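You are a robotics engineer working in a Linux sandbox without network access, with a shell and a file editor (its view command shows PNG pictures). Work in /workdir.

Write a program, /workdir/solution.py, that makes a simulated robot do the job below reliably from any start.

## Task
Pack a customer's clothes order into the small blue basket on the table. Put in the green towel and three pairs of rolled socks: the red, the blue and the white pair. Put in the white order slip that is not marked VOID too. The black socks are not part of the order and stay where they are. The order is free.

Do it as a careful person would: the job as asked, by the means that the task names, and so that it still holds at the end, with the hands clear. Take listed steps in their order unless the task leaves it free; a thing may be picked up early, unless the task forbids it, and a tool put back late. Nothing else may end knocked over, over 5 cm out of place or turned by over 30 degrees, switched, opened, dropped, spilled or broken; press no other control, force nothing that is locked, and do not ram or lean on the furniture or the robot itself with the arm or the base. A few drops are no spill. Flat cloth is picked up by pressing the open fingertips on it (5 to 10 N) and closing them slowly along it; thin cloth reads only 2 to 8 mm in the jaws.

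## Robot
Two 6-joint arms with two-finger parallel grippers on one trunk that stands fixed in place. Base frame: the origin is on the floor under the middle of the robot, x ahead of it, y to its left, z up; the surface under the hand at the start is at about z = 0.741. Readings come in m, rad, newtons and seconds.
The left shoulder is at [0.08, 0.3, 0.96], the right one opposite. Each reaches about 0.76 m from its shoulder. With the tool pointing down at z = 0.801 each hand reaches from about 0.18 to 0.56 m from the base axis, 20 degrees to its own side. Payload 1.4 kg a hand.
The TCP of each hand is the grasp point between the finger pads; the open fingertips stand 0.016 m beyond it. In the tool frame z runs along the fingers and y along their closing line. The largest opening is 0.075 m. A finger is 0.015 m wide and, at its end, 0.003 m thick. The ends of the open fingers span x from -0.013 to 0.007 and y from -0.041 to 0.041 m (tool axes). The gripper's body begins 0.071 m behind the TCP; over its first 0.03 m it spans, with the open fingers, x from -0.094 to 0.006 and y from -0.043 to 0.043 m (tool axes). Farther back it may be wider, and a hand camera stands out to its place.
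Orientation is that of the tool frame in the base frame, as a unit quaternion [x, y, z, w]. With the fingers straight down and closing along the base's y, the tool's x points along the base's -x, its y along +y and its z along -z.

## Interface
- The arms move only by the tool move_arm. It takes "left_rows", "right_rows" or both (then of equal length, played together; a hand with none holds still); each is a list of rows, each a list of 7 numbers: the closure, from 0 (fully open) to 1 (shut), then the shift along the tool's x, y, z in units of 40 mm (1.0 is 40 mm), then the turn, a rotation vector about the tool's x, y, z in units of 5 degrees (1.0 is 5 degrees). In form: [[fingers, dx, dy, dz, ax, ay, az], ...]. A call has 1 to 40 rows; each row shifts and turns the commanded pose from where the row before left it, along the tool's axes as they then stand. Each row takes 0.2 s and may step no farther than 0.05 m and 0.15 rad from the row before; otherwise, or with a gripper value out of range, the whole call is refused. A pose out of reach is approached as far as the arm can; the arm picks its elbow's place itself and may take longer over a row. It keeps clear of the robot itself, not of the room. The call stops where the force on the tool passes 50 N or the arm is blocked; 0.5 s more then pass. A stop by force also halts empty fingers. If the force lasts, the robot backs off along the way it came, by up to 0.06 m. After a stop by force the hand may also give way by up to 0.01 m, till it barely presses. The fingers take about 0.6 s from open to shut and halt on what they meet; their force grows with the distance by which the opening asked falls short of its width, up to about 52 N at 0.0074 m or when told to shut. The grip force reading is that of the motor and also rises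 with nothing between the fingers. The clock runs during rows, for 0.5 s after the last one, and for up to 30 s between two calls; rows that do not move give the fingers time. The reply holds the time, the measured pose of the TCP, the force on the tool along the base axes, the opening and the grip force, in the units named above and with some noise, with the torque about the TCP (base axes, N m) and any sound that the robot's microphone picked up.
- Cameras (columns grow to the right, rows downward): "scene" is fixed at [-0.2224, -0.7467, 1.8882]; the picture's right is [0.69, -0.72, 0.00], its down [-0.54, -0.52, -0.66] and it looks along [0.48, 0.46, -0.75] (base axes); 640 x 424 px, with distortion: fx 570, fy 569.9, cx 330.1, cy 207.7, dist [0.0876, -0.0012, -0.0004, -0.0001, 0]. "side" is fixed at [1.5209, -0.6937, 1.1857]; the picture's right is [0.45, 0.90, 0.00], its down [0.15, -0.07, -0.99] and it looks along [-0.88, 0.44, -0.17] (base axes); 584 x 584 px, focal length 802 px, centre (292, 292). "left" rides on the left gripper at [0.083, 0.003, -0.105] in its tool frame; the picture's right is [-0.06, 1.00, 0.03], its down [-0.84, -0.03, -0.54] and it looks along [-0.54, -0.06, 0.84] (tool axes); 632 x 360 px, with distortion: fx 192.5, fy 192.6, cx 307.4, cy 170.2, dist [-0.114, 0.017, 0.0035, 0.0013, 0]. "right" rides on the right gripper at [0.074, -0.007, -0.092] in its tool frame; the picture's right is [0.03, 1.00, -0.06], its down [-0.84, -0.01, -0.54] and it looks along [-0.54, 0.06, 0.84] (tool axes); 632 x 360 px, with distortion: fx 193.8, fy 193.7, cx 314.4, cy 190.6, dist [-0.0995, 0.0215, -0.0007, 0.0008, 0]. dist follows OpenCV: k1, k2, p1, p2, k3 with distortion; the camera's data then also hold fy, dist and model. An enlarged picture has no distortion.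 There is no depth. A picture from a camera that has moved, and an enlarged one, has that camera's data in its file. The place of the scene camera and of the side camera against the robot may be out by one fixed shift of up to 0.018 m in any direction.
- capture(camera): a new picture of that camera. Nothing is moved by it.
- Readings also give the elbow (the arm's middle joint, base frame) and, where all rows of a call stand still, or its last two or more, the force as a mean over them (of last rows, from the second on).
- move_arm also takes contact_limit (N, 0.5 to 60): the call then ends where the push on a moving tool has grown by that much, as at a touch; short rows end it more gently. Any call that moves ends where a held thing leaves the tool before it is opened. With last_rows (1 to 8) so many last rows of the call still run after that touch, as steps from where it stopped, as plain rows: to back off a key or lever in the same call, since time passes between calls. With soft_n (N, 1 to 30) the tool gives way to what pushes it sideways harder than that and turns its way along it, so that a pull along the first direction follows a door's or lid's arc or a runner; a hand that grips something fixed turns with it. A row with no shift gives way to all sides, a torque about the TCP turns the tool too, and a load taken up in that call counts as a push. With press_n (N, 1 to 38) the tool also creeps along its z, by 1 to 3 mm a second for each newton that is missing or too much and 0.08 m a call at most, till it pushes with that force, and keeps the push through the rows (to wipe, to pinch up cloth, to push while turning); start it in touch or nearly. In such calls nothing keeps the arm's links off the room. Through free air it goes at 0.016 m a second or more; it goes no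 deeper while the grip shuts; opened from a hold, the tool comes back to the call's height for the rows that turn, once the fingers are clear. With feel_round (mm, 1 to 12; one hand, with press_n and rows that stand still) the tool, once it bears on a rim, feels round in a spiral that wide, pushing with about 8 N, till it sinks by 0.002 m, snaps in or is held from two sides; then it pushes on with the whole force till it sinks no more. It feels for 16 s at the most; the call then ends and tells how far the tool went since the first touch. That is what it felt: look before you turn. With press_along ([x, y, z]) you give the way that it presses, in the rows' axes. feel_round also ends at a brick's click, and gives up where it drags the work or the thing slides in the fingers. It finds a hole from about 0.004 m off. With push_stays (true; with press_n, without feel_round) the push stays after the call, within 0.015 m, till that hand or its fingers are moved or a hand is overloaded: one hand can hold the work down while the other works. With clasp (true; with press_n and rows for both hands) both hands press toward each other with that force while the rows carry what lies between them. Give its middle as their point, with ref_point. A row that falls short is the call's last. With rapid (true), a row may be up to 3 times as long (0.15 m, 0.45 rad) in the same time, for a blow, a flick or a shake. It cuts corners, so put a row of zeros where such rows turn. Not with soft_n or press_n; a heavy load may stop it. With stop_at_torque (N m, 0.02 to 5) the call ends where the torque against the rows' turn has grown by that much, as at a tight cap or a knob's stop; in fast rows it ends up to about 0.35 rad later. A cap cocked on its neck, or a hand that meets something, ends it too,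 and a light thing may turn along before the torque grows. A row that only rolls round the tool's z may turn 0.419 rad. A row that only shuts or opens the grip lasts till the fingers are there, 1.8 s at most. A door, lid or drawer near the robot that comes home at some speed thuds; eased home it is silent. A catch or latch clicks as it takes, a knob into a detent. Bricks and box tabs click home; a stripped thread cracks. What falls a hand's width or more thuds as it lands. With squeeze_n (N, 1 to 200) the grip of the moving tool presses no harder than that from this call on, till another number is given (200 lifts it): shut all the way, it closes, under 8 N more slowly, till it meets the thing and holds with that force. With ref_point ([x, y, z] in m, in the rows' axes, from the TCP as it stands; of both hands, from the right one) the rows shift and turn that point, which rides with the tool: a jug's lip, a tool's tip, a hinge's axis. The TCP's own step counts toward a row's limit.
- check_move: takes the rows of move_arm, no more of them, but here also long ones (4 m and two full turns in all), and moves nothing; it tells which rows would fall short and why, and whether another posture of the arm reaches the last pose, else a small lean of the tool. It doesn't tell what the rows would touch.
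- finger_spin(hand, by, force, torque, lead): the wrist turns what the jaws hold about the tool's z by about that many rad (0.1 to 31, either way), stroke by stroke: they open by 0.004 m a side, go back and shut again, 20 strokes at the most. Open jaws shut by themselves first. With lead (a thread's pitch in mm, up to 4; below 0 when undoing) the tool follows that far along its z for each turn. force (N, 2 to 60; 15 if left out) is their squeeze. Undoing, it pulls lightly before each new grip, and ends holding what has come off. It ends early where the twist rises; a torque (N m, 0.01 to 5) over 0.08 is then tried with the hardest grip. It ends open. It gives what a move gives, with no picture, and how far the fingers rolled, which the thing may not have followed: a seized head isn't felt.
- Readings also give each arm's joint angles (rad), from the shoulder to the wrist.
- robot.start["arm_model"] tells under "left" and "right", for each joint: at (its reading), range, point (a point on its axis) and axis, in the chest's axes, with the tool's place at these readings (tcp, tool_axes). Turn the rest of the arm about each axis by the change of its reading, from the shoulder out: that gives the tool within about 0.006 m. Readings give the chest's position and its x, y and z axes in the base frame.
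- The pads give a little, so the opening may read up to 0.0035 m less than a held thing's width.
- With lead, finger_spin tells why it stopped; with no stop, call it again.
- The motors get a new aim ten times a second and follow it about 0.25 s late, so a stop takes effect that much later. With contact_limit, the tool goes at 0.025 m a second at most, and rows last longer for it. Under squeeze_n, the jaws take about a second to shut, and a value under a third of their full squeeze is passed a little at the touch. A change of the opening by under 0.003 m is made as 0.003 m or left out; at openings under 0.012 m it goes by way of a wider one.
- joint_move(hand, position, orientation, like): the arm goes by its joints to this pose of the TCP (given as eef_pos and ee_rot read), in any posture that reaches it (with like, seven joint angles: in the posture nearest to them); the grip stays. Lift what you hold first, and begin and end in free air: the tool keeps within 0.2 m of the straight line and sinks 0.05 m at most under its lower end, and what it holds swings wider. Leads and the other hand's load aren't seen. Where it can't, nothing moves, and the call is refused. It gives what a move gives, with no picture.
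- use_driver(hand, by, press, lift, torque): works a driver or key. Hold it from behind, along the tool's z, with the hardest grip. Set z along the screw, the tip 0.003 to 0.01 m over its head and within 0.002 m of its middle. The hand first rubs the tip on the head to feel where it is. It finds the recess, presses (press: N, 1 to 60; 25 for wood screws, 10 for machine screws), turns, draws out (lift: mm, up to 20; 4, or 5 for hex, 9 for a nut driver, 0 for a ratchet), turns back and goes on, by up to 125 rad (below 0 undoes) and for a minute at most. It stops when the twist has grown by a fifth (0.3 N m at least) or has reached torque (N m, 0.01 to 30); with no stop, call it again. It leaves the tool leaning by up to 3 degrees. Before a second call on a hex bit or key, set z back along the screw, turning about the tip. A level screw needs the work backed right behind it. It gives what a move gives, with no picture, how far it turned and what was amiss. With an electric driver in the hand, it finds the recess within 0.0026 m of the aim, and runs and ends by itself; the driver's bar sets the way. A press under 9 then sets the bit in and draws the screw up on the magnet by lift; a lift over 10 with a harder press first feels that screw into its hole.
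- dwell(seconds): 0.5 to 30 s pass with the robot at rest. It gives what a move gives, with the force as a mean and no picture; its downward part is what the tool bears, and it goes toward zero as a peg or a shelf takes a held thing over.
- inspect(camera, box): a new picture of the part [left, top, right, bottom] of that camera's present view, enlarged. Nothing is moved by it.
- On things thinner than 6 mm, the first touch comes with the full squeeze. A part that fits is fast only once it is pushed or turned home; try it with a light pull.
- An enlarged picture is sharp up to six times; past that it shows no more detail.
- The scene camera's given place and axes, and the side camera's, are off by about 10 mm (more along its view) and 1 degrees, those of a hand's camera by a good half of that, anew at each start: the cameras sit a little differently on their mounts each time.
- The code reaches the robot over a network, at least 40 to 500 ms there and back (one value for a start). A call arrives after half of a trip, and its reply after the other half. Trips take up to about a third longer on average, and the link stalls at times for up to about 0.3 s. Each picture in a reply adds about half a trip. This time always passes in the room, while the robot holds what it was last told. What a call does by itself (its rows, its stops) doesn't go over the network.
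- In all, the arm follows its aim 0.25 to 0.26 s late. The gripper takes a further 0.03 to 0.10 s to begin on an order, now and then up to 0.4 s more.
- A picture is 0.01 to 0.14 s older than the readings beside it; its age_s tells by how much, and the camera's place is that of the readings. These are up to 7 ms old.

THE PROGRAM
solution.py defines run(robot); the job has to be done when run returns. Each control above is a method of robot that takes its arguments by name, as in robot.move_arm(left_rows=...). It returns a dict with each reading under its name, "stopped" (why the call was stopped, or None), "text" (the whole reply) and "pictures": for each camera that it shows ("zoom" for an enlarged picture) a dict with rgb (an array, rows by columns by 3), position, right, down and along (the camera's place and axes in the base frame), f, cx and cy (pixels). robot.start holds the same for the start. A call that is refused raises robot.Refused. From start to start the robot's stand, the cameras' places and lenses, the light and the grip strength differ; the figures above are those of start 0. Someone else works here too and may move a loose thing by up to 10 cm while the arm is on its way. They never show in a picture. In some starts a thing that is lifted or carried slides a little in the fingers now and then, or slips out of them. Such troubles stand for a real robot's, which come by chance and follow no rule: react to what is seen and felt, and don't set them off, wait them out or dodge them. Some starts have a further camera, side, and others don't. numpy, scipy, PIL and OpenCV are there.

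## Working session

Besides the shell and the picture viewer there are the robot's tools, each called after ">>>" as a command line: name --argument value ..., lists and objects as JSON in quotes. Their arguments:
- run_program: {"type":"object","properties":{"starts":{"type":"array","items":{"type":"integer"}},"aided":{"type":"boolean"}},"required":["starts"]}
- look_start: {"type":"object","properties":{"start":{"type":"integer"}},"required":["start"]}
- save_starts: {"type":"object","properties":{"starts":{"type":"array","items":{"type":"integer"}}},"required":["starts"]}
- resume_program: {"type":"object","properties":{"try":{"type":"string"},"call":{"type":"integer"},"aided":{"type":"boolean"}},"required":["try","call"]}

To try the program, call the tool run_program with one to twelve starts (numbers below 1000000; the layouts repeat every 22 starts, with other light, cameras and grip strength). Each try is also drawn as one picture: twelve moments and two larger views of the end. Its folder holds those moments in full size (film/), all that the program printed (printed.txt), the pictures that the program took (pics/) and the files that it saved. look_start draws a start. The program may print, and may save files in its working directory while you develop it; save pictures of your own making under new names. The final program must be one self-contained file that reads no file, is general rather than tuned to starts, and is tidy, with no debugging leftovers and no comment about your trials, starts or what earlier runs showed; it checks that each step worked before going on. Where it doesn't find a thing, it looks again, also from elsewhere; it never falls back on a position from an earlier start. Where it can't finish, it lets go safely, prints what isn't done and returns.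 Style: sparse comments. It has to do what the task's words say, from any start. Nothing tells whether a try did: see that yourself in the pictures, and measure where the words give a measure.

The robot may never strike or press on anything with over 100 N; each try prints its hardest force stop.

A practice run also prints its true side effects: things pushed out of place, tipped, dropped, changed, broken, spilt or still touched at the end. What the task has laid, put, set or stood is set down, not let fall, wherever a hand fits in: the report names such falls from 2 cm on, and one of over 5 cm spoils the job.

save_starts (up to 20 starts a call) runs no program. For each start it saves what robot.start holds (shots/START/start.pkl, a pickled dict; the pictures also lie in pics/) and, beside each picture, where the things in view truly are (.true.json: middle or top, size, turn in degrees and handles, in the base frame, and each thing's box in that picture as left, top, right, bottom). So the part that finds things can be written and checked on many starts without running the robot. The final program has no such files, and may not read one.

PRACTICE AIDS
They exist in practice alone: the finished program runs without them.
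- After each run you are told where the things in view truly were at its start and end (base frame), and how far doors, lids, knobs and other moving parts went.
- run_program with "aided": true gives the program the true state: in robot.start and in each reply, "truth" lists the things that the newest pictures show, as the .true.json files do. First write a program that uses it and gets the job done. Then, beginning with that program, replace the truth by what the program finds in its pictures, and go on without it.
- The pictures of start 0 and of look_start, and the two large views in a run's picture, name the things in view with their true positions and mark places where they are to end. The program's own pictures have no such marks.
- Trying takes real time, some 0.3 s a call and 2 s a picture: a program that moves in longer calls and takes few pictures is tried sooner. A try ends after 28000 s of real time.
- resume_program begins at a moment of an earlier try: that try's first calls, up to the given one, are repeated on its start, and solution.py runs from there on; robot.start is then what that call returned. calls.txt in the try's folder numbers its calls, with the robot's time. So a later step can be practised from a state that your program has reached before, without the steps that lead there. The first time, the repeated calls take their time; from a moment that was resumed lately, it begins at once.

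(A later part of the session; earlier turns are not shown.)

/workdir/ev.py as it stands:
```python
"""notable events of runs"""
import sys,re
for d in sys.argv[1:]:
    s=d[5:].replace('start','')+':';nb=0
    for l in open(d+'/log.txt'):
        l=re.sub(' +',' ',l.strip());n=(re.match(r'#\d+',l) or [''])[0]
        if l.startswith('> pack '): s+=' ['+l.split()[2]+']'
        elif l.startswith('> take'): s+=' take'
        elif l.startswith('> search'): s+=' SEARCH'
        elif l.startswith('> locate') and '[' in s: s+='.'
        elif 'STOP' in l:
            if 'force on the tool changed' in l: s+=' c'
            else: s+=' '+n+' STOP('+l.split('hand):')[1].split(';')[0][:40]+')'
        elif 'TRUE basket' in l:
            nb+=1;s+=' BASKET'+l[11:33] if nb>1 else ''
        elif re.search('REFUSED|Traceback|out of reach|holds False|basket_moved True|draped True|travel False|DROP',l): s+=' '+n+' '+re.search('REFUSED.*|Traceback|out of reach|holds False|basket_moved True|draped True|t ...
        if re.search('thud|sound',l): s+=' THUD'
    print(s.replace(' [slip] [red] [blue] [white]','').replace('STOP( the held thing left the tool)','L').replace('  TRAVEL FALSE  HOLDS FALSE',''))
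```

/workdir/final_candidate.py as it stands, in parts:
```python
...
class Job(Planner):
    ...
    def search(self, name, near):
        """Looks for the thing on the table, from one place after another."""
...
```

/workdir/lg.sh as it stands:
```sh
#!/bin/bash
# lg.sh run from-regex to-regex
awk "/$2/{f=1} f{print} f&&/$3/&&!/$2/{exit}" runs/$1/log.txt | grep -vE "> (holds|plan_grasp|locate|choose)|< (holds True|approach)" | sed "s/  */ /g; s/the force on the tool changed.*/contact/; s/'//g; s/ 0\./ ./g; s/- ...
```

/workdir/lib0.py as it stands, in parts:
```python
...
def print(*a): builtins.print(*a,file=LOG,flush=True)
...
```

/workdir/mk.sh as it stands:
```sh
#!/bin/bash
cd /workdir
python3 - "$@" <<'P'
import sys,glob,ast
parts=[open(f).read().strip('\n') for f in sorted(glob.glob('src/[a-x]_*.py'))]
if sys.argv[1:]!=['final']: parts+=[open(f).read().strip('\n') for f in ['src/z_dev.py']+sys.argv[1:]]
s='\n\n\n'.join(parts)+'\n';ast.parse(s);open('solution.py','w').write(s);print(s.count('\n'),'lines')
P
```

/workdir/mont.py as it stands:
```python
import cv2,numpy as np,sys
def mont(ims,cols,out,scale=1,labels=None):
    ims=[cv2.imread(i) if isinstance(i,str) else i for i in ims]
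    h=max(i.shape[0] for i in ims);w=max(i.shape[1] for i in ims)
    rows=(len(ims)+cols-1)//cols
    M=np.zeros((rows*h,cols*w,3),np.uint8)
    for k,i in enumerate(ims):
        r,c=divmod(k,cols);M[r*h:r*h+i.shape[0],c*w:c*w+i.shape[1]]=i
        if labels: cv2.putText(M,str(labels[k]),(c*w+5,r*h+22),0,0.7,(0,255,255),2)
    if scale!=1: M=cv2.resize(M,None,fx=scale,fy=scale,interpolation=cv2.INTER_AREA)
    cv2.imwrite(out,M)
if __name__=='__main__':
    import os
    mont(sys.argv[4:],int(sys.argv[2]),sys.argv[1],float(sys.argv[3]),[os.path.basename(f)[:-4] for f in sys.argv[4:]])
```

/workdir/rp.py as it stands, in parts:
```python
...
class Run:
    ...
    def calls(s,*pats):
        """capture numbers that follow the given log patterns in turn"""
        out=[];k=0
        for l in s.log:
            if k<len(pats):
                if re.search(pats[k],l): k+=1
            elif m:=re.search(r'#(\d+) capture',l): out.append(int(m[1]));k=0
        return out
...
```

>>> run_program --starts '[22000,112927,203854,294781,385708,476635,567562,658489,749416,840343,51270]'

```text
start 22000: the program ran to its end; ended at 307 s after 119 calls; force stops 0; side effects: none; picture: runs/016_start22000/film.png
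truly, at the start (base frame, m): order slip middle [0.46, -0.52, 0.742], its own corners [[0.518, -0.572, 0.741], [0.528, -0.483, 0.741], [0.403, -0.468, 0.741], [0.392, -0.557, 0.741]], 100% lying open; small basket middle [0.441, -0.075, 0.843], turned 87.0 degrees; green towel middle [0.456, 0.305, 0.747], its own corners [[0.294, 0.154, 0.744], [0.31, 0.471, 0.744], [0.311, 0.471, 0.75], [0.294, 0.154, 0.75]], 53% lying open; rolled socks middle [0.279, -0.343, 0.767]; rolled socks middle [0.427, -0.35, 0.767]; rolled socks middle [0.273, -0.469, 0.767]; rolled socks middle [0.306, -0.64, 0.767]
truly, at the end (base frame, m): order slip middle [0.422, -0.072, 0.754], its own corners [[0.372, -0.026, 0.779], [0.357, -0.098, 0.75], [0.475, -0.124, 0.746], [0.482, -0.035, 0.751]], 82% lying open; small basket middle [0.441, -0.075, 0.843], turned 87.0 degrees; green towel middle [0.451, -0.085, 0.82], its own corners [[0.456, -0.041, 0.793], [0.469, -0.047, 0.784], [0.478, -0.038, 0.783], [0.443, -0.022, 0.797]], 13% lying open; rolled socks middle [0.439, -0.007, 0.772]; rolled socks middle [0.504, -0.114, 0.772]; rolled socks middle [0.404, -0.105, 0.775]; rolled socks middle [0.306, -0.64, 0.767]
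The order is packed.

start 112927: the program ran to its end; ended at 338 s after 118 calls; force stops 0; side effects: none; picture: runs/016_start112927/film.png
truly, at the start (base frame, m): order slip middle [0.43, -0.492, 0.657], its own corners [[0.48, -0.542, 0.656], [0.493, -0.462, 0.656], [0.381, -0.443, 0.656], [0.367, -0.523, 0.656]], 100% lying open; small basket middle [0.432, -0.092, 0.75], turned 84.0 degrees; green towel middle [0.462, 0.249, 0.661], its own corners [[0.31, 0.121, 0.659], [0.338, 0.405, 0.659], [0.338, 0.404, 0.664], [0.31, 0.121, 0.665]], 53% lying open; rolled socks middle [0.275, -0.325, 0.68]; rolled socks middle [0.408, -0.339, 0.68]; rolled socks middle [0.264, -0.439, 0.68]
truly, at the end (base frame, m): order slip middle [0.451, -0.069, 0.671], its own corners [[0.439, -0.007, 0.677], [0.399, -0.035, 0.673], [0.451, -0.135, 0.661], [0.513, -0.084, 0.661]], 77% lying open; small basket middle [0.432, -0.092, 0.75], turned 84.0 degrees; green towel middle [0.429, -0.097, 0.717], its own corners [[0.409, -0.132, 0.663], [0.415, -0.144, 0.68], [0.408, -0.126, 0.664], [0.369, -0.158, 0.663]], 14% lying open; rolled socks middle [0.473, -0.021, 0.684]; rolled socks middle [0.445, -0.125, 0.684]; rolled socks middle [0.375, -0.057, 0.684]; rolled socks middle [0.287, -0.594, 0.68]
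The order is packed.

start 203854: the program ran to its end; ended at 324 s after 121 calls; force stops 0; side effects: none; picture: runs/016_start203854/film.png
truly, at the start (base frame, m): order slip middle [0.506, -0.317, 0.662], its own corners [[0.561, -0.362, 0.662], [0.566, -0.281, 0.662], [0.452, -0.272, 0.662], [0.446, -0.354, 0.662]], 100% lying open; small basket middle [0.468, 0.085, 0.758], turned 90.0 degrees; green towel middle [0.464, 0.43, 0.667], its own corners [[0.324, 0.286, 0.665], [0.325, 0.574, 0.665], [0.325, 0.574, 0.67], [0.325, 0.286, 0.67]], 53% lying open; rolled socks middle [0.334, -0.165, 0.686]; rolled socks middle [0.468, -0.165, 0.686]; rolled socks middle [0.334, -0.28, 0.686]; rolled socks middle [0.372, -0.433, 0.686]
truly, at the end (base frame, m): order slip middle [0.464, 0.06, 0.671], its own corners [[0.45, -0.006, 0.673], [0.518, 0.021, 0.667], [0.479, 0.126, 0.67], [0.407, 0.096, 0.667]], 92% lying open; small basket middle [0.468, 0.085, 0.758], turned 90.0 degrees; green towel middle [0.472, 0.08, 0.724], its own corners [[0.379, 0.103, 0.669], [0.378, 0.06, 0.669], [0.427, 0.09, 0.713], [0.355, 0.115, 0.669]], 14% lying open; rolled socks middle [0.501, 0.139, 0.69]; rolled socks middle [0.5, 0.045, 0.691]; rolled socks middle [0.414, 0.123, 0.69]; rolled socks middle [0.372, -0.433, 0.686]
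The order is packed.

start 294781: the program ran to its end; ended at 339 s after 118 calls; force stops 0; side effects: none; picture: runs/016_start294781/film.png
truly, at the start (base frame, m): order slip middle [0.511, -0.444, 0.663], its own corners [[0.567, -0.485, 0.662], [0.568, -0.405, 0.662], [0.454, -0.404, 0.662], [0.453, -0.484, 0.662]], 100% lying open; small basket middle [0.45, -0.05, 0.762], turned 93.0 degrees; green towel middle [0.426, 0.29, 0.667], its own corners [[0.297, 0.141, 0.665], [0.281, 0.424, 0.665], [0.281, 0.424, 0.67], [0.297, 0.141, 0.67]], 53% lying open; rolled socks middle [0.332, -0.304, 0.685]; rolled socks middle [0.464, -0.296, 0.685]; rolled socks middle [0.338, -0.417, 0.685]; rolled socks middle [0.385, -0.567, 0.685]; folded pyjama trousers middle [0.812, -0.248, 0.76]; striped scarf middle [0.827, -0.229, 0.798], its own corners [[0.676, -0.242, 0.774], [0.744, -0.103, 0.764], [0.743, -0.101, 0.779], [0.672, -0.242, 0.794]], 26% lying open; clear plastic bag middle [0.837, -0.252, 0.749]
truly, at the end (base frame, m): order slip middle [0.379, -0.092, 0.684], its own corners [[0.345, -0.046, 0.715], [0.337, -0.123, 0.711], [0.408, -0.144, 0.667], [0.435, -0.07, 0.667]], 69% lying open; small basket middle [0.45, -0.05, 0.762], turned 93.0 degrees; green towel middle [0.447, -0.05, 0.72], its own corners [[0.435, -0.128, 0.672], [0.431, -0.098, 0.715], [0.419, -0.081, 0.715], [0.373, -0.123, 0.684]], 14% lying open; rolled socks middle [0.447, 0.017, 0.69]; rolled socks middle [0.521, -0.078, 0.69]; rolled socks middle [0.432, -0.075, 0.69]; rolled socks middle [0.385, -0.567, 0.685]
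The order is packed.

start 385708: the program ran to its end; ended at 331 s after 120 calls; force stops 0; side effects: none; picture: runs/016_start385708/film.png
truly, at the start (base frame, m): order slip middle [0.467, -0.457, 0.681], its own corners [[0.518, -0.506, 0.681], [0.53, -0.425, 0.681], [0.415, -0.408, 0.681], [0.403, -0.49, 0.681]], 100% lying open; small basket middle [0.457, -0.048, 0.784], turned 86.0 degrees; green towel middle [0.478, 0.301, 0.686], its own corners [[0.327, 0.166, 0.684], [0.348, 0.456, 0.684], [0.348, 0.456, 0.689], [0.327, 0.166, 0.689]], 53% lying open; rolled socks middle [0.304, -0.291, 0.705]; rolled socks middle [0.439, -0.301, 0.705]; rolled socks middle [0.295, -0.407, 0.705]; rolled socks middle [0.323, -0.565, 0.705]; folded pyjama trousers middle [0.8, -0.298, 0.782]; striped scarf middle [0.817, -0.28, 0.821], its own corners [[0.662, -0.273, 0.796], [0.749, -0.141, 0.786], [0.749, -0.139, 0.802], [0.657, -0.272, 0.817]], 26% lying open; clear plastic bag middle [0.824, -0.305, 0.769]; folded joggers middle [0.808, -0.295, 0.753]; folded jumper middle [0.804, -0.308, 0.726]
truly, at the end (base frame, m): order slip middle [0.432, -0.038, 0.696], its own corners [[0.41, 0.017, 0.721], [0.367, -0.036, 0.703], [0.46, -0.098, 0.687], [0.493, -0.025, 0.686]], 76% lying open; small basket middle [0.457, -0.048, 0.784], turned 86.0 degrees; green towel middle [0.468, -0.051, 0.741], its own corners [[0.474, -0.001, 0.689], [0.484, 0.004, 0.691], [0.476, -0.004, 0.7], [0.476, -0.015, 0.688]], 14% lying open; rolled socks middle [0.468, 0.04, 0.71]; rolled socks middle [0.514, -0.068, 0.709]; rolled socks middle [0.417, -0.078, 0.71]; rolled socks middle [0.323, -0.565, 0.705]
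The order is packed.

start 476635: the program ran to its end; ended at 317 s after 122 calls; force stops 0; side effects: none; picture: runs/016_start476635/film.png
truly, at the start (base frame, m): order slip middle [0.525, -0.441, 0.654], its own corners [[0.574, -0.488, 0.653], [0.586, -0.411, 0.653], [0.476, -0.394, 0.653], [0.464, -0.471, 0.653]], 100% lying open; small basket middle [0.521, -0.051, 0.746], turned 85.0 degrees; green towel middle [0.545, 0.281, 0.658], its own corners [[0.399, 0.154, 0.656], [0.423, 0.431, 0.656], [0.423, 0.431, 0.661], [0.399, 0.154, 0.661]], 53% lying open; rolled socks middle [0.372, -0.281, 0.676]; rolled socks middle [0.501, -0.292, 0.676]; rolled socks middle [0.362, -0.391, 0.676]
truly, at the end (base frame, m): order slip middle [0.528, -0.082, 0.663], its own corners [[0.486, -0.037, 0.675], [0.47, -0.101, 0.658], [0.569, -0.131, 0.668], [0.586, -0.056, 0.662]], 83% lying open; small basket middle [0.521, -0.051, 0.746], turned 85.0 degrees; green towel middle [0.529, -0.052, 0.714], its own corners [[0.541, -0.015, 0.688], [0.605, -0.017, 0.701], [0.617, -0.003, 0.703], [0.537, -0.007, 0.679]], 14% lying open; rolled socks middle [0.587, -0.01, 0.68]; rolled socks middle [0.577, -0.092, 0.683]; rolled socks middle [0.501, -0.006, 0.68]; rolled socks middle [0.387, -0.542, 0.676]
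truly, parts that move: tape holder's roller turns from -3600 (shut) to 3600 (open) degrees: -3600 at the start, -3600 to -3600 on the way, -3600 at the end
The order is packed.

start 567562: the program ran to its end; ended at 313 s after 121 calls; force stops 0; side effects: none; picture: runs/016_start567562/film.png
truly, at the start (base frame, m): order slip middle [0.523, -0.44, 0.741], its own corners [[0.586, -0.484, 0.74], [0.586, -0.395, 0.74], [0.46, -0.395, 0.74], [0.46, -0.484, 0.74]], 100% lying open; small basket middle [0.45, -0.003, 0.84], turned 94.0 degrees; green towel middle [0.418, 0.373, 0.746], its own corners [[0.277, 0.205, 0.743], [0.255, 0.519, 0.743], [0.255, 0.519, 0.749], [0.278, 0.205, 0.749]], 53% lying open; rolled socks middle [0.323, -0.287, 0.766]; rolled socks middle [0.469, -0.276, 0.766]; rolled socks middle [0.332, -0.412, 0.766]; rolled socks middle [0.386, -0.577, 0.766]
truly, at the end (base frame, m): order slip middle [0.433, -0.015, 0.75], its own corners [[0.417, 0.058, 0.747], [0.359, -0.008, 0.746], [0.451, -0.084, 0.769], [0.506, -0.02, 0.745]], 96% lying open; small basket middle [0.45, -0.003, 0.84], turned 94.0 degrees; green towel middle [0.437, -0.002, 0.81], its own corners [[0.414, 0.025, 0.749], [0.427, 0.049, 0.774], [0.426, 0.067, 0.795], [0.42, 0.017, 0.76]], 14% lying open; rolled socks middle [0.454, 0.079, 0.771]; rolled socks middle [0.501, -0.031, 0.771]; rolled socks middle [0.41, -0.028, 0.771]; rolled socks middle [0.386, -0.577, 0.766]
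The order is packed.

start 658489: the program ran to its end; ended at 356 s after 125 calls; force stops 0; side effects: none; picture: runs/016_start658489/film.png
truly, at the start (base frame, m): order slip middle [0.545, -0.506, 0.725], its own corners [[0.604, -0.554, 0.725], [0.61, -0.467, 0.725], [0.486, -0.458, 0.725], [0.48, -0.545, 0.725]], 100% lying open; small basket middle [0.504, -0.073, 0.831], turned 90.0 degrees; green towel middle [0.499, 0.299, 0.73], its own corners [[0.349, 0.144, 0.728], [0.349, 0.453, 0.728], [0.349, 0.453, 0.734], [0.349, 0.144, 0.734]], 53% lying open; rolled socks middle [0.359, -0.342, 0.75]; rolled socks middle [0.504, -0.342, 0.75]; rolled socks middle [0.359, -0.466, 0.75]; rolled socks middle [0.401, -0.631, 0.75]
truly, at the end (base frame, m): order slip middle [0.503, -0.065, 0.737], its own corners [[0.568, -0.05, 0.757], [0.518, 0.001, 0.73], [0.431, -0.085, 0.735], [0.504, -0.131, 0.735]], 82% lying open; small basket middle [0.504, -0.073, 0.831], turned 90.0 degrees; green towel middle [0.501, -0.074, 0.792], its own corners [[0.469, -0.118, 0.785], [0.479, -0.104, 0.787], [0.45, -0.093, 0.771], [0.45, -0.194, 0.749]], 17% lying open; rolled socks middle [0.567, -0.103, 0.755]; rolled socks middle [0.515, 0.009, 0.755]; rolled socks middle [0.473, -0.13, 0.755]; rolled socks middle [0.401, -0.631, 0.75]
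The order is packed.

start 749416: the program ran to its end; ended at 359 s after 153 calls; force stops 0; side effects: none; picture: runs/016_start749416/film.png
truly, at the start (base frame, m): order slip middle [0.43, -0.367, 0.745], its own corners [[0.488, -0.42, 0.745], [0.5, -0.33, 0.745], [0.373, -0.314, 0.745], [0.361, -0.404, 0.745]], 100% lying open; small basket middle [0.413, 0.083, 0.851], turned 87.0 degrees; green towel middle [0.43, 0.468, 0.75], its own corners [[0.266, 0.316, 0.747], [0.284, 0.636, 0.747], [0.284, 0.636, 0.754], [0.266, 0.316, 0.754]], 53% lying open; rolled socks middle [0.248, -0.186, 0.771]; rolled socks middle [0.397, -0.195, 0.771]; rolled socks middle [0.241, -0.314, 0.771]; rolled socks middle [0.274, -0.487, 0.771]; folded pyjama trousers middle [0.794, -0.186, 0.858]; folded joggers middle [0.803, -0.183, 0.826]; clear plastic bag middle [0.821, -0.193, 0.843]; folded jumper middle [0.799, -0.197, 0.795]; striped scarf middle [0.813, -0.166, 0.901], its own corners [[0.642, -0.161, 0.873], [0.735, -0.014, 0.864], [0.735, -0.012, 0.881], [0.637, -0.16, 0.896]], 26% lying open; folded pyjama top middle [0.804, -0.189, 0.762]; folded vest middle [0.824, -0.187, 0.885]
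truly, at the end (base frame, m): order slip middle [0.394, 0.026, 0.756], its own corners [[0.335, 0.073, 0.756], [0.334, -0.011, 0.756], [0.446, -0.026, 0.756], [0.461, 0.059, 0.75]], 88% lying open; small basket middle [0.413, 0.083, 0.851], turned 87.0 degrees; green towel middle [0.412, 0.074, 0.819], its own corners [[0.326, 0.083, 0.795], [0.396, 0.087, 0.784], [0.386, 0.097, 0.802], [0.283, 0.078, 0.753]], 17% lying open; rolled socks middle [0.458, 0.155, 0.776]; rolled socks middle [0.356, 0.111, 0.776]; rolled socks middle [0.437, 0.054, 0.776]; rolled socks middle [0.274, -0.487, 0.771]
The order is packed.

start 840343: the program ran to its end; ended at 347 s after 123 calls; force stops 0; side effects: none; picture: runs/016_start840343/film.png
truly, at the start (base frame, m): order slip middle [0.488, -0.433, 0.743], its own corners [[0.543, -0.488, 0.742], [0.558, -0.4, 0.742], [0.434, -0.378, 0.742], [0.418, -0.466, 0.742]], 100% lying open; small basket middle [0.493, 0.012, 0.846], turned 84.0 degrees; green towel middle [0.529, 0.39, 0.748], its own corners [[0.359, 0.249, 0.745], [0.393, 0.564, 0.745], [0.393, 0.564, 0.751], [0.36, 0.249, 0.751]], 53% lying open; rolled socks middle [0.317, -0.246, 0.768]; rolled socks middle [0.464, -0.262, 0.768]; rolled socks middle [0.304, -0.372, 0.768]; rolled socks middle [0.328, -0.544, 0.768]
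truly, at the end (base frame, m): order slip middle [0.48, 0.011, 0.751], its own corners [[0.502, 0.082, 0.75], [0.435, 0.068, 0.747], [0.446, -0.057, 0.752], [0.534, -0.04, 0.747]], 93% lying open; small basket middle [0.493, 0.012, 0.846], turned 84.0 degrees; green towel middle [0.492, 0.033, 0.805], its own corners [[0.453, 0.092, 0.752], [0.523, 0.076, 0.752], [0.513, 0.088, 0.752], [0.46, 0.07, 0.763]], 15% lying open; rolled socks middle [0.554, 0.047, 0.773]; rolled socks middle [0.426, 0.043, 0.773]; rolled socks middle [0.501, -0.044, 0.775]; rolled socks middle [0.328, -0.544, 0.768]
The order is packed.

start 51270: the program ran to its end; ended at 350 s after 120 calls; force stops 0; side effects: none; picture: runs/016_start51270/film.png
truly, at the start (base frame, m): order slip middle [0.514, -0.513, 0.642], its own corners [[0.562, -0.561, 0.642], [0.575, -0.484, 0.642], [0.466, -0.465, 0.642], [0.452, -0.542, 0.642]], 100% lying open; small basket middle [0.516, -0.123, 0.729], turned 84.0 degrees; green towel middle [0.546, 0.209, 0.646], its own corners [[0.398, 0.084, 0.644], [0.426, 0.36, 0.644], [0.426, 0.36, 0.65], [0.398, 0.084, 0.65]], 53% lying open; rolled socks middle [0.363, -0.35, 0.664]; rolled socks middle [0.492, -0.363, 0.664]; rolled socks middle [0.352, -0.461, 0.664]
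truly, at the end (base frame, m): order slip middle [0.545, -0.124, 0.648], its own corners [[0.547, -0.058, 0.646], [0.487, -0.103, 0.65], [0.538, -0.189, 0.646], [0.605, -0.152, 0.646]], 95% lying open; small basket middle [0.516, -0.123, 0.729], turned 84.0 degrees; green towel middle [0.521, -0.135, 0.706], its own corners [[0.512, -0.162, 0.694], [0.502, -0.15, 0.69], [0.483, -0.118, 0.667], [0.505, -0.194, 0.69]], 17% lying open; rolled socks middle [0.594, -0.142, 0.669]; rolled socks middle [0.545, -0.067, 0.668]; rolled socks middle [0.517, -0.174, 0.668]; rolled socks middle [0.374, -0.612, 0.664]
truly, parts that move: tape holder's roller turns from -3600 (shut) to 3600 (open) degrees: -3600 at the start, -3600 to -3600 on the way, -3600 at the end
The order is packed.
```

```bash
cd /workdir && head -3 runs/016_start749416/calls.txt | cut -c1-200; python3 - <<'E'
import re
o=[]
for l in open('/workdir/runs/016_start749416/calls.txt'):
    n=re.match(r'\s*(\d+)',l)
    if not n: continue
    t='C'+(re.search('scene|left|right',l) or ['?'])[0][0] if 'capture' in l else ('P' if 'press_n' in l else 'G' if 'squeeze' in l else 'L' if 'contact' in l else 'm')
    o.append(n[1]+t)
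print(' '.join(o))
E
ls runs/016_start749416/pics | grep png | tr '\n' ' '
```

```text
1 2.2 s move_arm
2 2.3 s capture
3 4.2 s move_arm
1m 2C? 3m 4C? 5C? 6m 7C? 8m 9C? 10m 11C? 12m 13m 14C? 15m 16C? 17m 18C? 19m 20C? 21C? 22C? 23m 24m 25m 26m 27m 28m 29m 30m 31C? 32C? 33m 34m 35m 36m 37m 38m 39C? 40m 41C? 42C? 43C? 44m 45m 46m 47m 48m 49m 50C? 51C? 52m 53m 54m 55m 56m 57m 58m 59C? 60m 61C? 62C? 63C? 64m 65m 66m 67m 68m 69C? 70C? 71m 72m 73m 74m 75m 76m 77C? 78m 79C? 80C? 81C? 82m 83C? 84C? 85C? 86m 87C? 88C? 89C? 90m 91m 92m 93m 94m 95m 96C? 97C? 98C? 99m 100C? 101C? 102C? 103m 104C? 105m 106C? 107C? 108m 109C? 110m 111C? 112m 113C? 114C? 115C? 116m 117m 118m 119m 120m 121C? 122C? 123m 124m 125m 126m 127m 128m 129m 130C? 131m 132m 133C? 134C? 135C? 136m 137m 138m 139m 140m 141m 142m 143m 144C? 145C? 146m 147m 148m 149m 150m 151m 152C? 153m
000_left.png 000_right.png 000_scene.png 000_side.png 002_right.png 004_left.png 005_scene.png 008_left.png 011_left.png 014_left.png 018_right.png 021_right.png 024_right.png 027_right.png 028_scene.png 029_left.png 041_scene.png 042_left.png 051_right.png 054_right.png 055_scene.png 056_left.png 065_scene.png 066_left.png 076_right.png 079_right.png 080_scene.png 081_left.png 088_scene.png 089_left.png 098_right.png 100_right.png 101_scene.png 102_left.png 104_right.png 105_scene.png 106_left.png 108_right.png 109_scene.png 110_left.png 118_right.png 119_scene.png 120_left.png 122_right.png 123_scene.png 124_left.png 126_right.png 128_right.png 129_scene.png 131_right.png 133_right.png 136_right.png 137_scene.png 138_left.png 145_scene.png 146_left.png 155_right.png 158_left.png 159_scene.png 160_right.png 170_scene.png 171_right.png 179_left.png 
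```

View /workdir/runs/016_start749416/film.png

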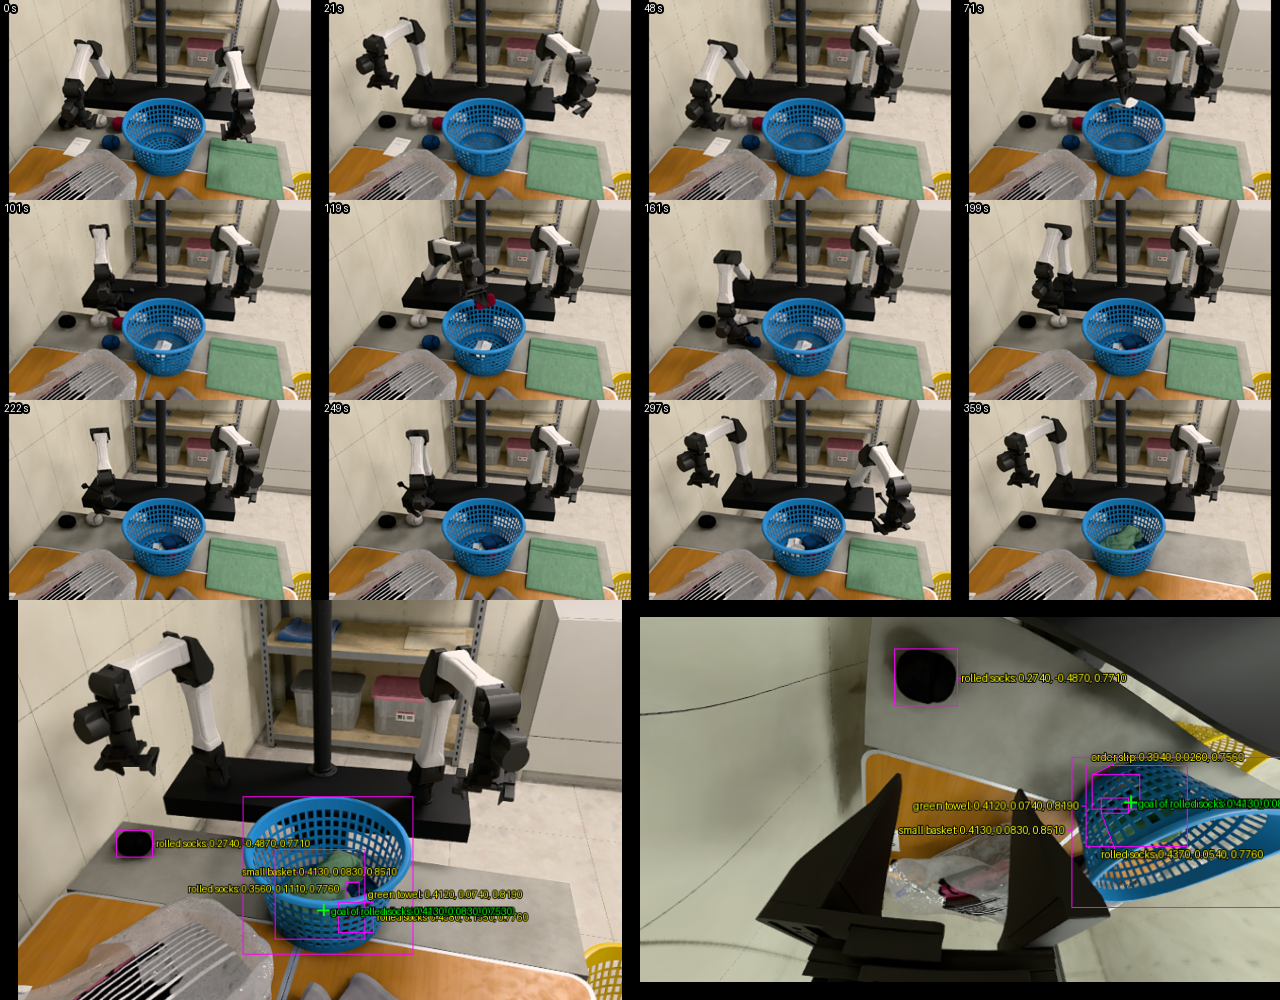

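```bash
cd /workdir && ./mk.sh; python3 - <<'E'
from mont import mont
d='runs/016_start749416/pics/'
L=['100','104','108','118','122','136']
mont([d+l+'_right.png' for l in L],2,'v/a.png',0.9,L)
E
sed -n 78,120p runs/016_start749416/calls.txt | grep move | awk '{printf "%s:%s ",$1,$2}'
```

```text
1196 lines
78:198.6 82:201.4 86:207.0 90:208.8 91:210.2 92:213.1 93:218.1 94:220.3 95:221.4 99:224.1 103:227.3 105:230.8 108:235.4 110:242.0 112:248.6 116:250.8 117:253.7 118:258.2 119:260.2 120:267.1 
```

>>> run_program --starts '[749416]' --aided true

```text
start 749416: the program ran to its end; ended at 342 s after 126 calls; force stops 0; side effects: none; picture: runs/017_start749416/film.png
truly, at the start (base frame, m): order slip middle [0.43, -0.367, 0.745], its own corners [[0.488, -0.42, 0.745], [0.5, -0.33, 0.745], [0.373, -0.314, 0.745], [0.361, -0.404, 0.745]], 100% lying open; small basket middle [0.413, 0.083, 0.851], turned 87.0 degrees; green towel middle [0.43, 0.468, 0.75], its own corners [[0.266, 0.316, 0.747], [0.284, 0.636, 0.747], [0.284, 0.636, 0.754], [0.266, 0.316, 0.754]], 53% lying open; rolled socks middle [0.248, -0.186, 0.771]; rolled socks middle [0.397, -0.195, 0.771]; rolled socks middle [0.241, -0.314, 0.771]; rolled socks middle [0.274, -0.487, 0.771]; folded pyjama trousers middle [0.794, -0.186, 0.858]; folded joggers middle [0.803, -0.183, 0.826]; clear plastic bag middle [0.821, -0.193, 0.843]; folded jumper middle [0.799, -0.197, 0.795]; striped scarf middle [0.813, -0.166, 0.901], its own corners [[0.642, -0.161, 0.873], [0.735, -0.014, 0.864], [0.735, -0.012, 0.881], [0.637, -0.16, 0.896]], 26% lying open; folded pyjama top middle [0.804, -0.189, 0.762]; folded vest middle [0.824, -0.187, 0.885]
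truly, at the end (base frame, m): order slip middle [0.392, 0.068, 0.752], its own corners [[0.363, 0.14, 0.75], [0.319, 0.06, 0.752], [0.413, -0.003, 0.75], [0.467, 0.068, 0.75]], 97% lying open; small basket middle [0.413, 0.083, 0.851], turned 87.0 degrees; green towel middle [0.408, 0.072, 0.812], its own corners [[0.324, 0.113, 0.789], [0.407, 0.061, 0.757], [0.41, 0.078, 0.753], [0.29, 0.125, 0.752]], 16% lying open; rolled socks middle [0.457, 0.162, 0.776]; rolled socks middle [0.368, 0.112, 0.777]; rolled socks middle [0.465, 0.051, 0.776]; rolled socks middle [0.274, -0.487, 0.771]
The order is packed.
```

```bash
cd /workdir && ./mk.sh final; python3 ev.py runs/017_*; ./lg.sh 017_start749416 "pack white" "> deliver" 200 | grep -vE "> travel|put_back|load|basket|try_packing|scene|left" | head -50
```

```text
1126 lines
017_749416: [slip]. take #27 L c [red]. take c [blue]. take [white].. take c [towel]. take [towel]
 > pack white
 > approach white
 < plan_grasp [right [ .238 -.313 .764 -.119 .019 1.416] [ .244 -.338 .869 -.12 .004 1.541]] .2s
 #81 t214 r n16 [ .251 -.338 .129 -.098 .005 1.562] w .075 g .1 F [.8, -.2, 1.6] 
 #82 capture {camera: right}
 < locate (array([ .236, -.309]), 1.51, e1.1, 1) .3s
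 < plan_grasp [right [ .235 -.31 .765 -.235 -.129 .949] [ .24 -.313 .871 -.233 -.133 .966]] .2s
 #85 t217 r n7 [ .238 -.313 .126 -.232 -.129 1.007] w .075 g .0 F [-4.1, -2.5, -.9] 
 #86 capture {camera: right}
 < locate (array([ .236, -.304]), 1.51, e3.9, 1) .2s
 < plan_grasp [right [ .235 -.305 .765 -.238 -.125 .929] [ .241 -.308 .871 -.235 -.129 .946]] .2s
 > take white right [ .235 -.305 .765 -.238 -.125 .929] [ .241 -.308 .871 -.235 -.129 .946]
 #89 t219 r n4 [ .241 -.307 .079 -.228 -.138 .966] w .075 g .0 F [.3, -.9, 3.0] 
 #90 t222 r n6 {contact_limit: 14} [ .235 -.306 .027 -.238 -.146 .951] w .0748 g .0 F [-2.8, -.2, 6.8] 
 #91 t226 r n3 {squeeze_n: 20} [ .243 -.306 .024 -.212 -.159 .951] w .0224 g 12.9 F [-.1, .2, 3.9] 
 TRUE sock [ .247 -.316 .771] {top_z: .802}
 #92 t229 r n7 [ .232 -.31 .123 -.271 -.12 .986] w .0188 g 17.2 F [-.6, 1.2, -2.5] 
 TRUE sock [ .233 -.32 .868] {top_z: .899}
 > deliver white right [ .235 -.305 .765 -.238 -.125 .929]
```

View /workdir/v/a.png

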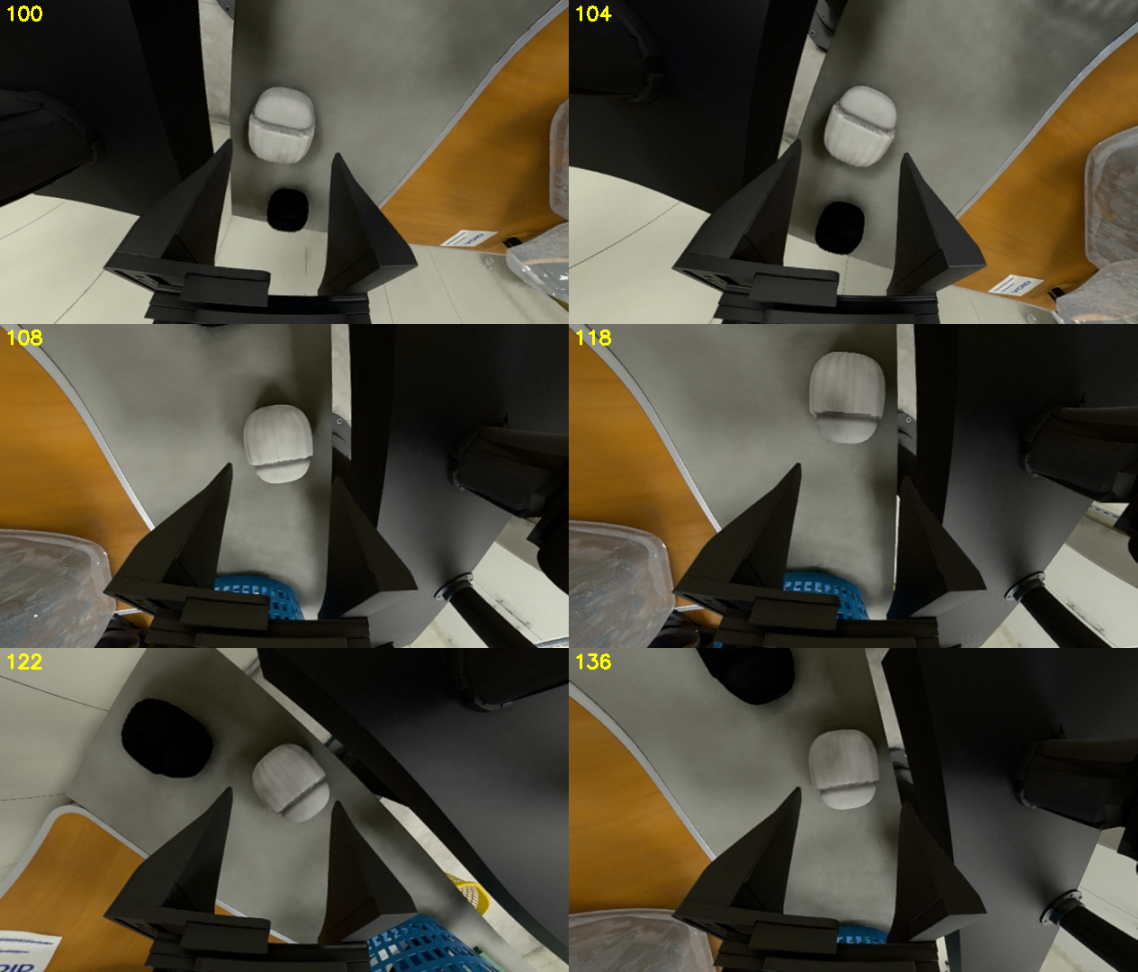

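```bash
cd /workdir && md5sum solution.py final_candidate.py && wc -l solution.py && grep -n -i -E "truth|Dev\b|open\(" solution.py | head
```

```text
d13c66a8ddc3ed0e4f1804c5a5ee8fa6  solution.py
d13c66a8ddc3ed0e4f1804c5a5ee8fa6  final_candidate.py
1126 solution.py
```

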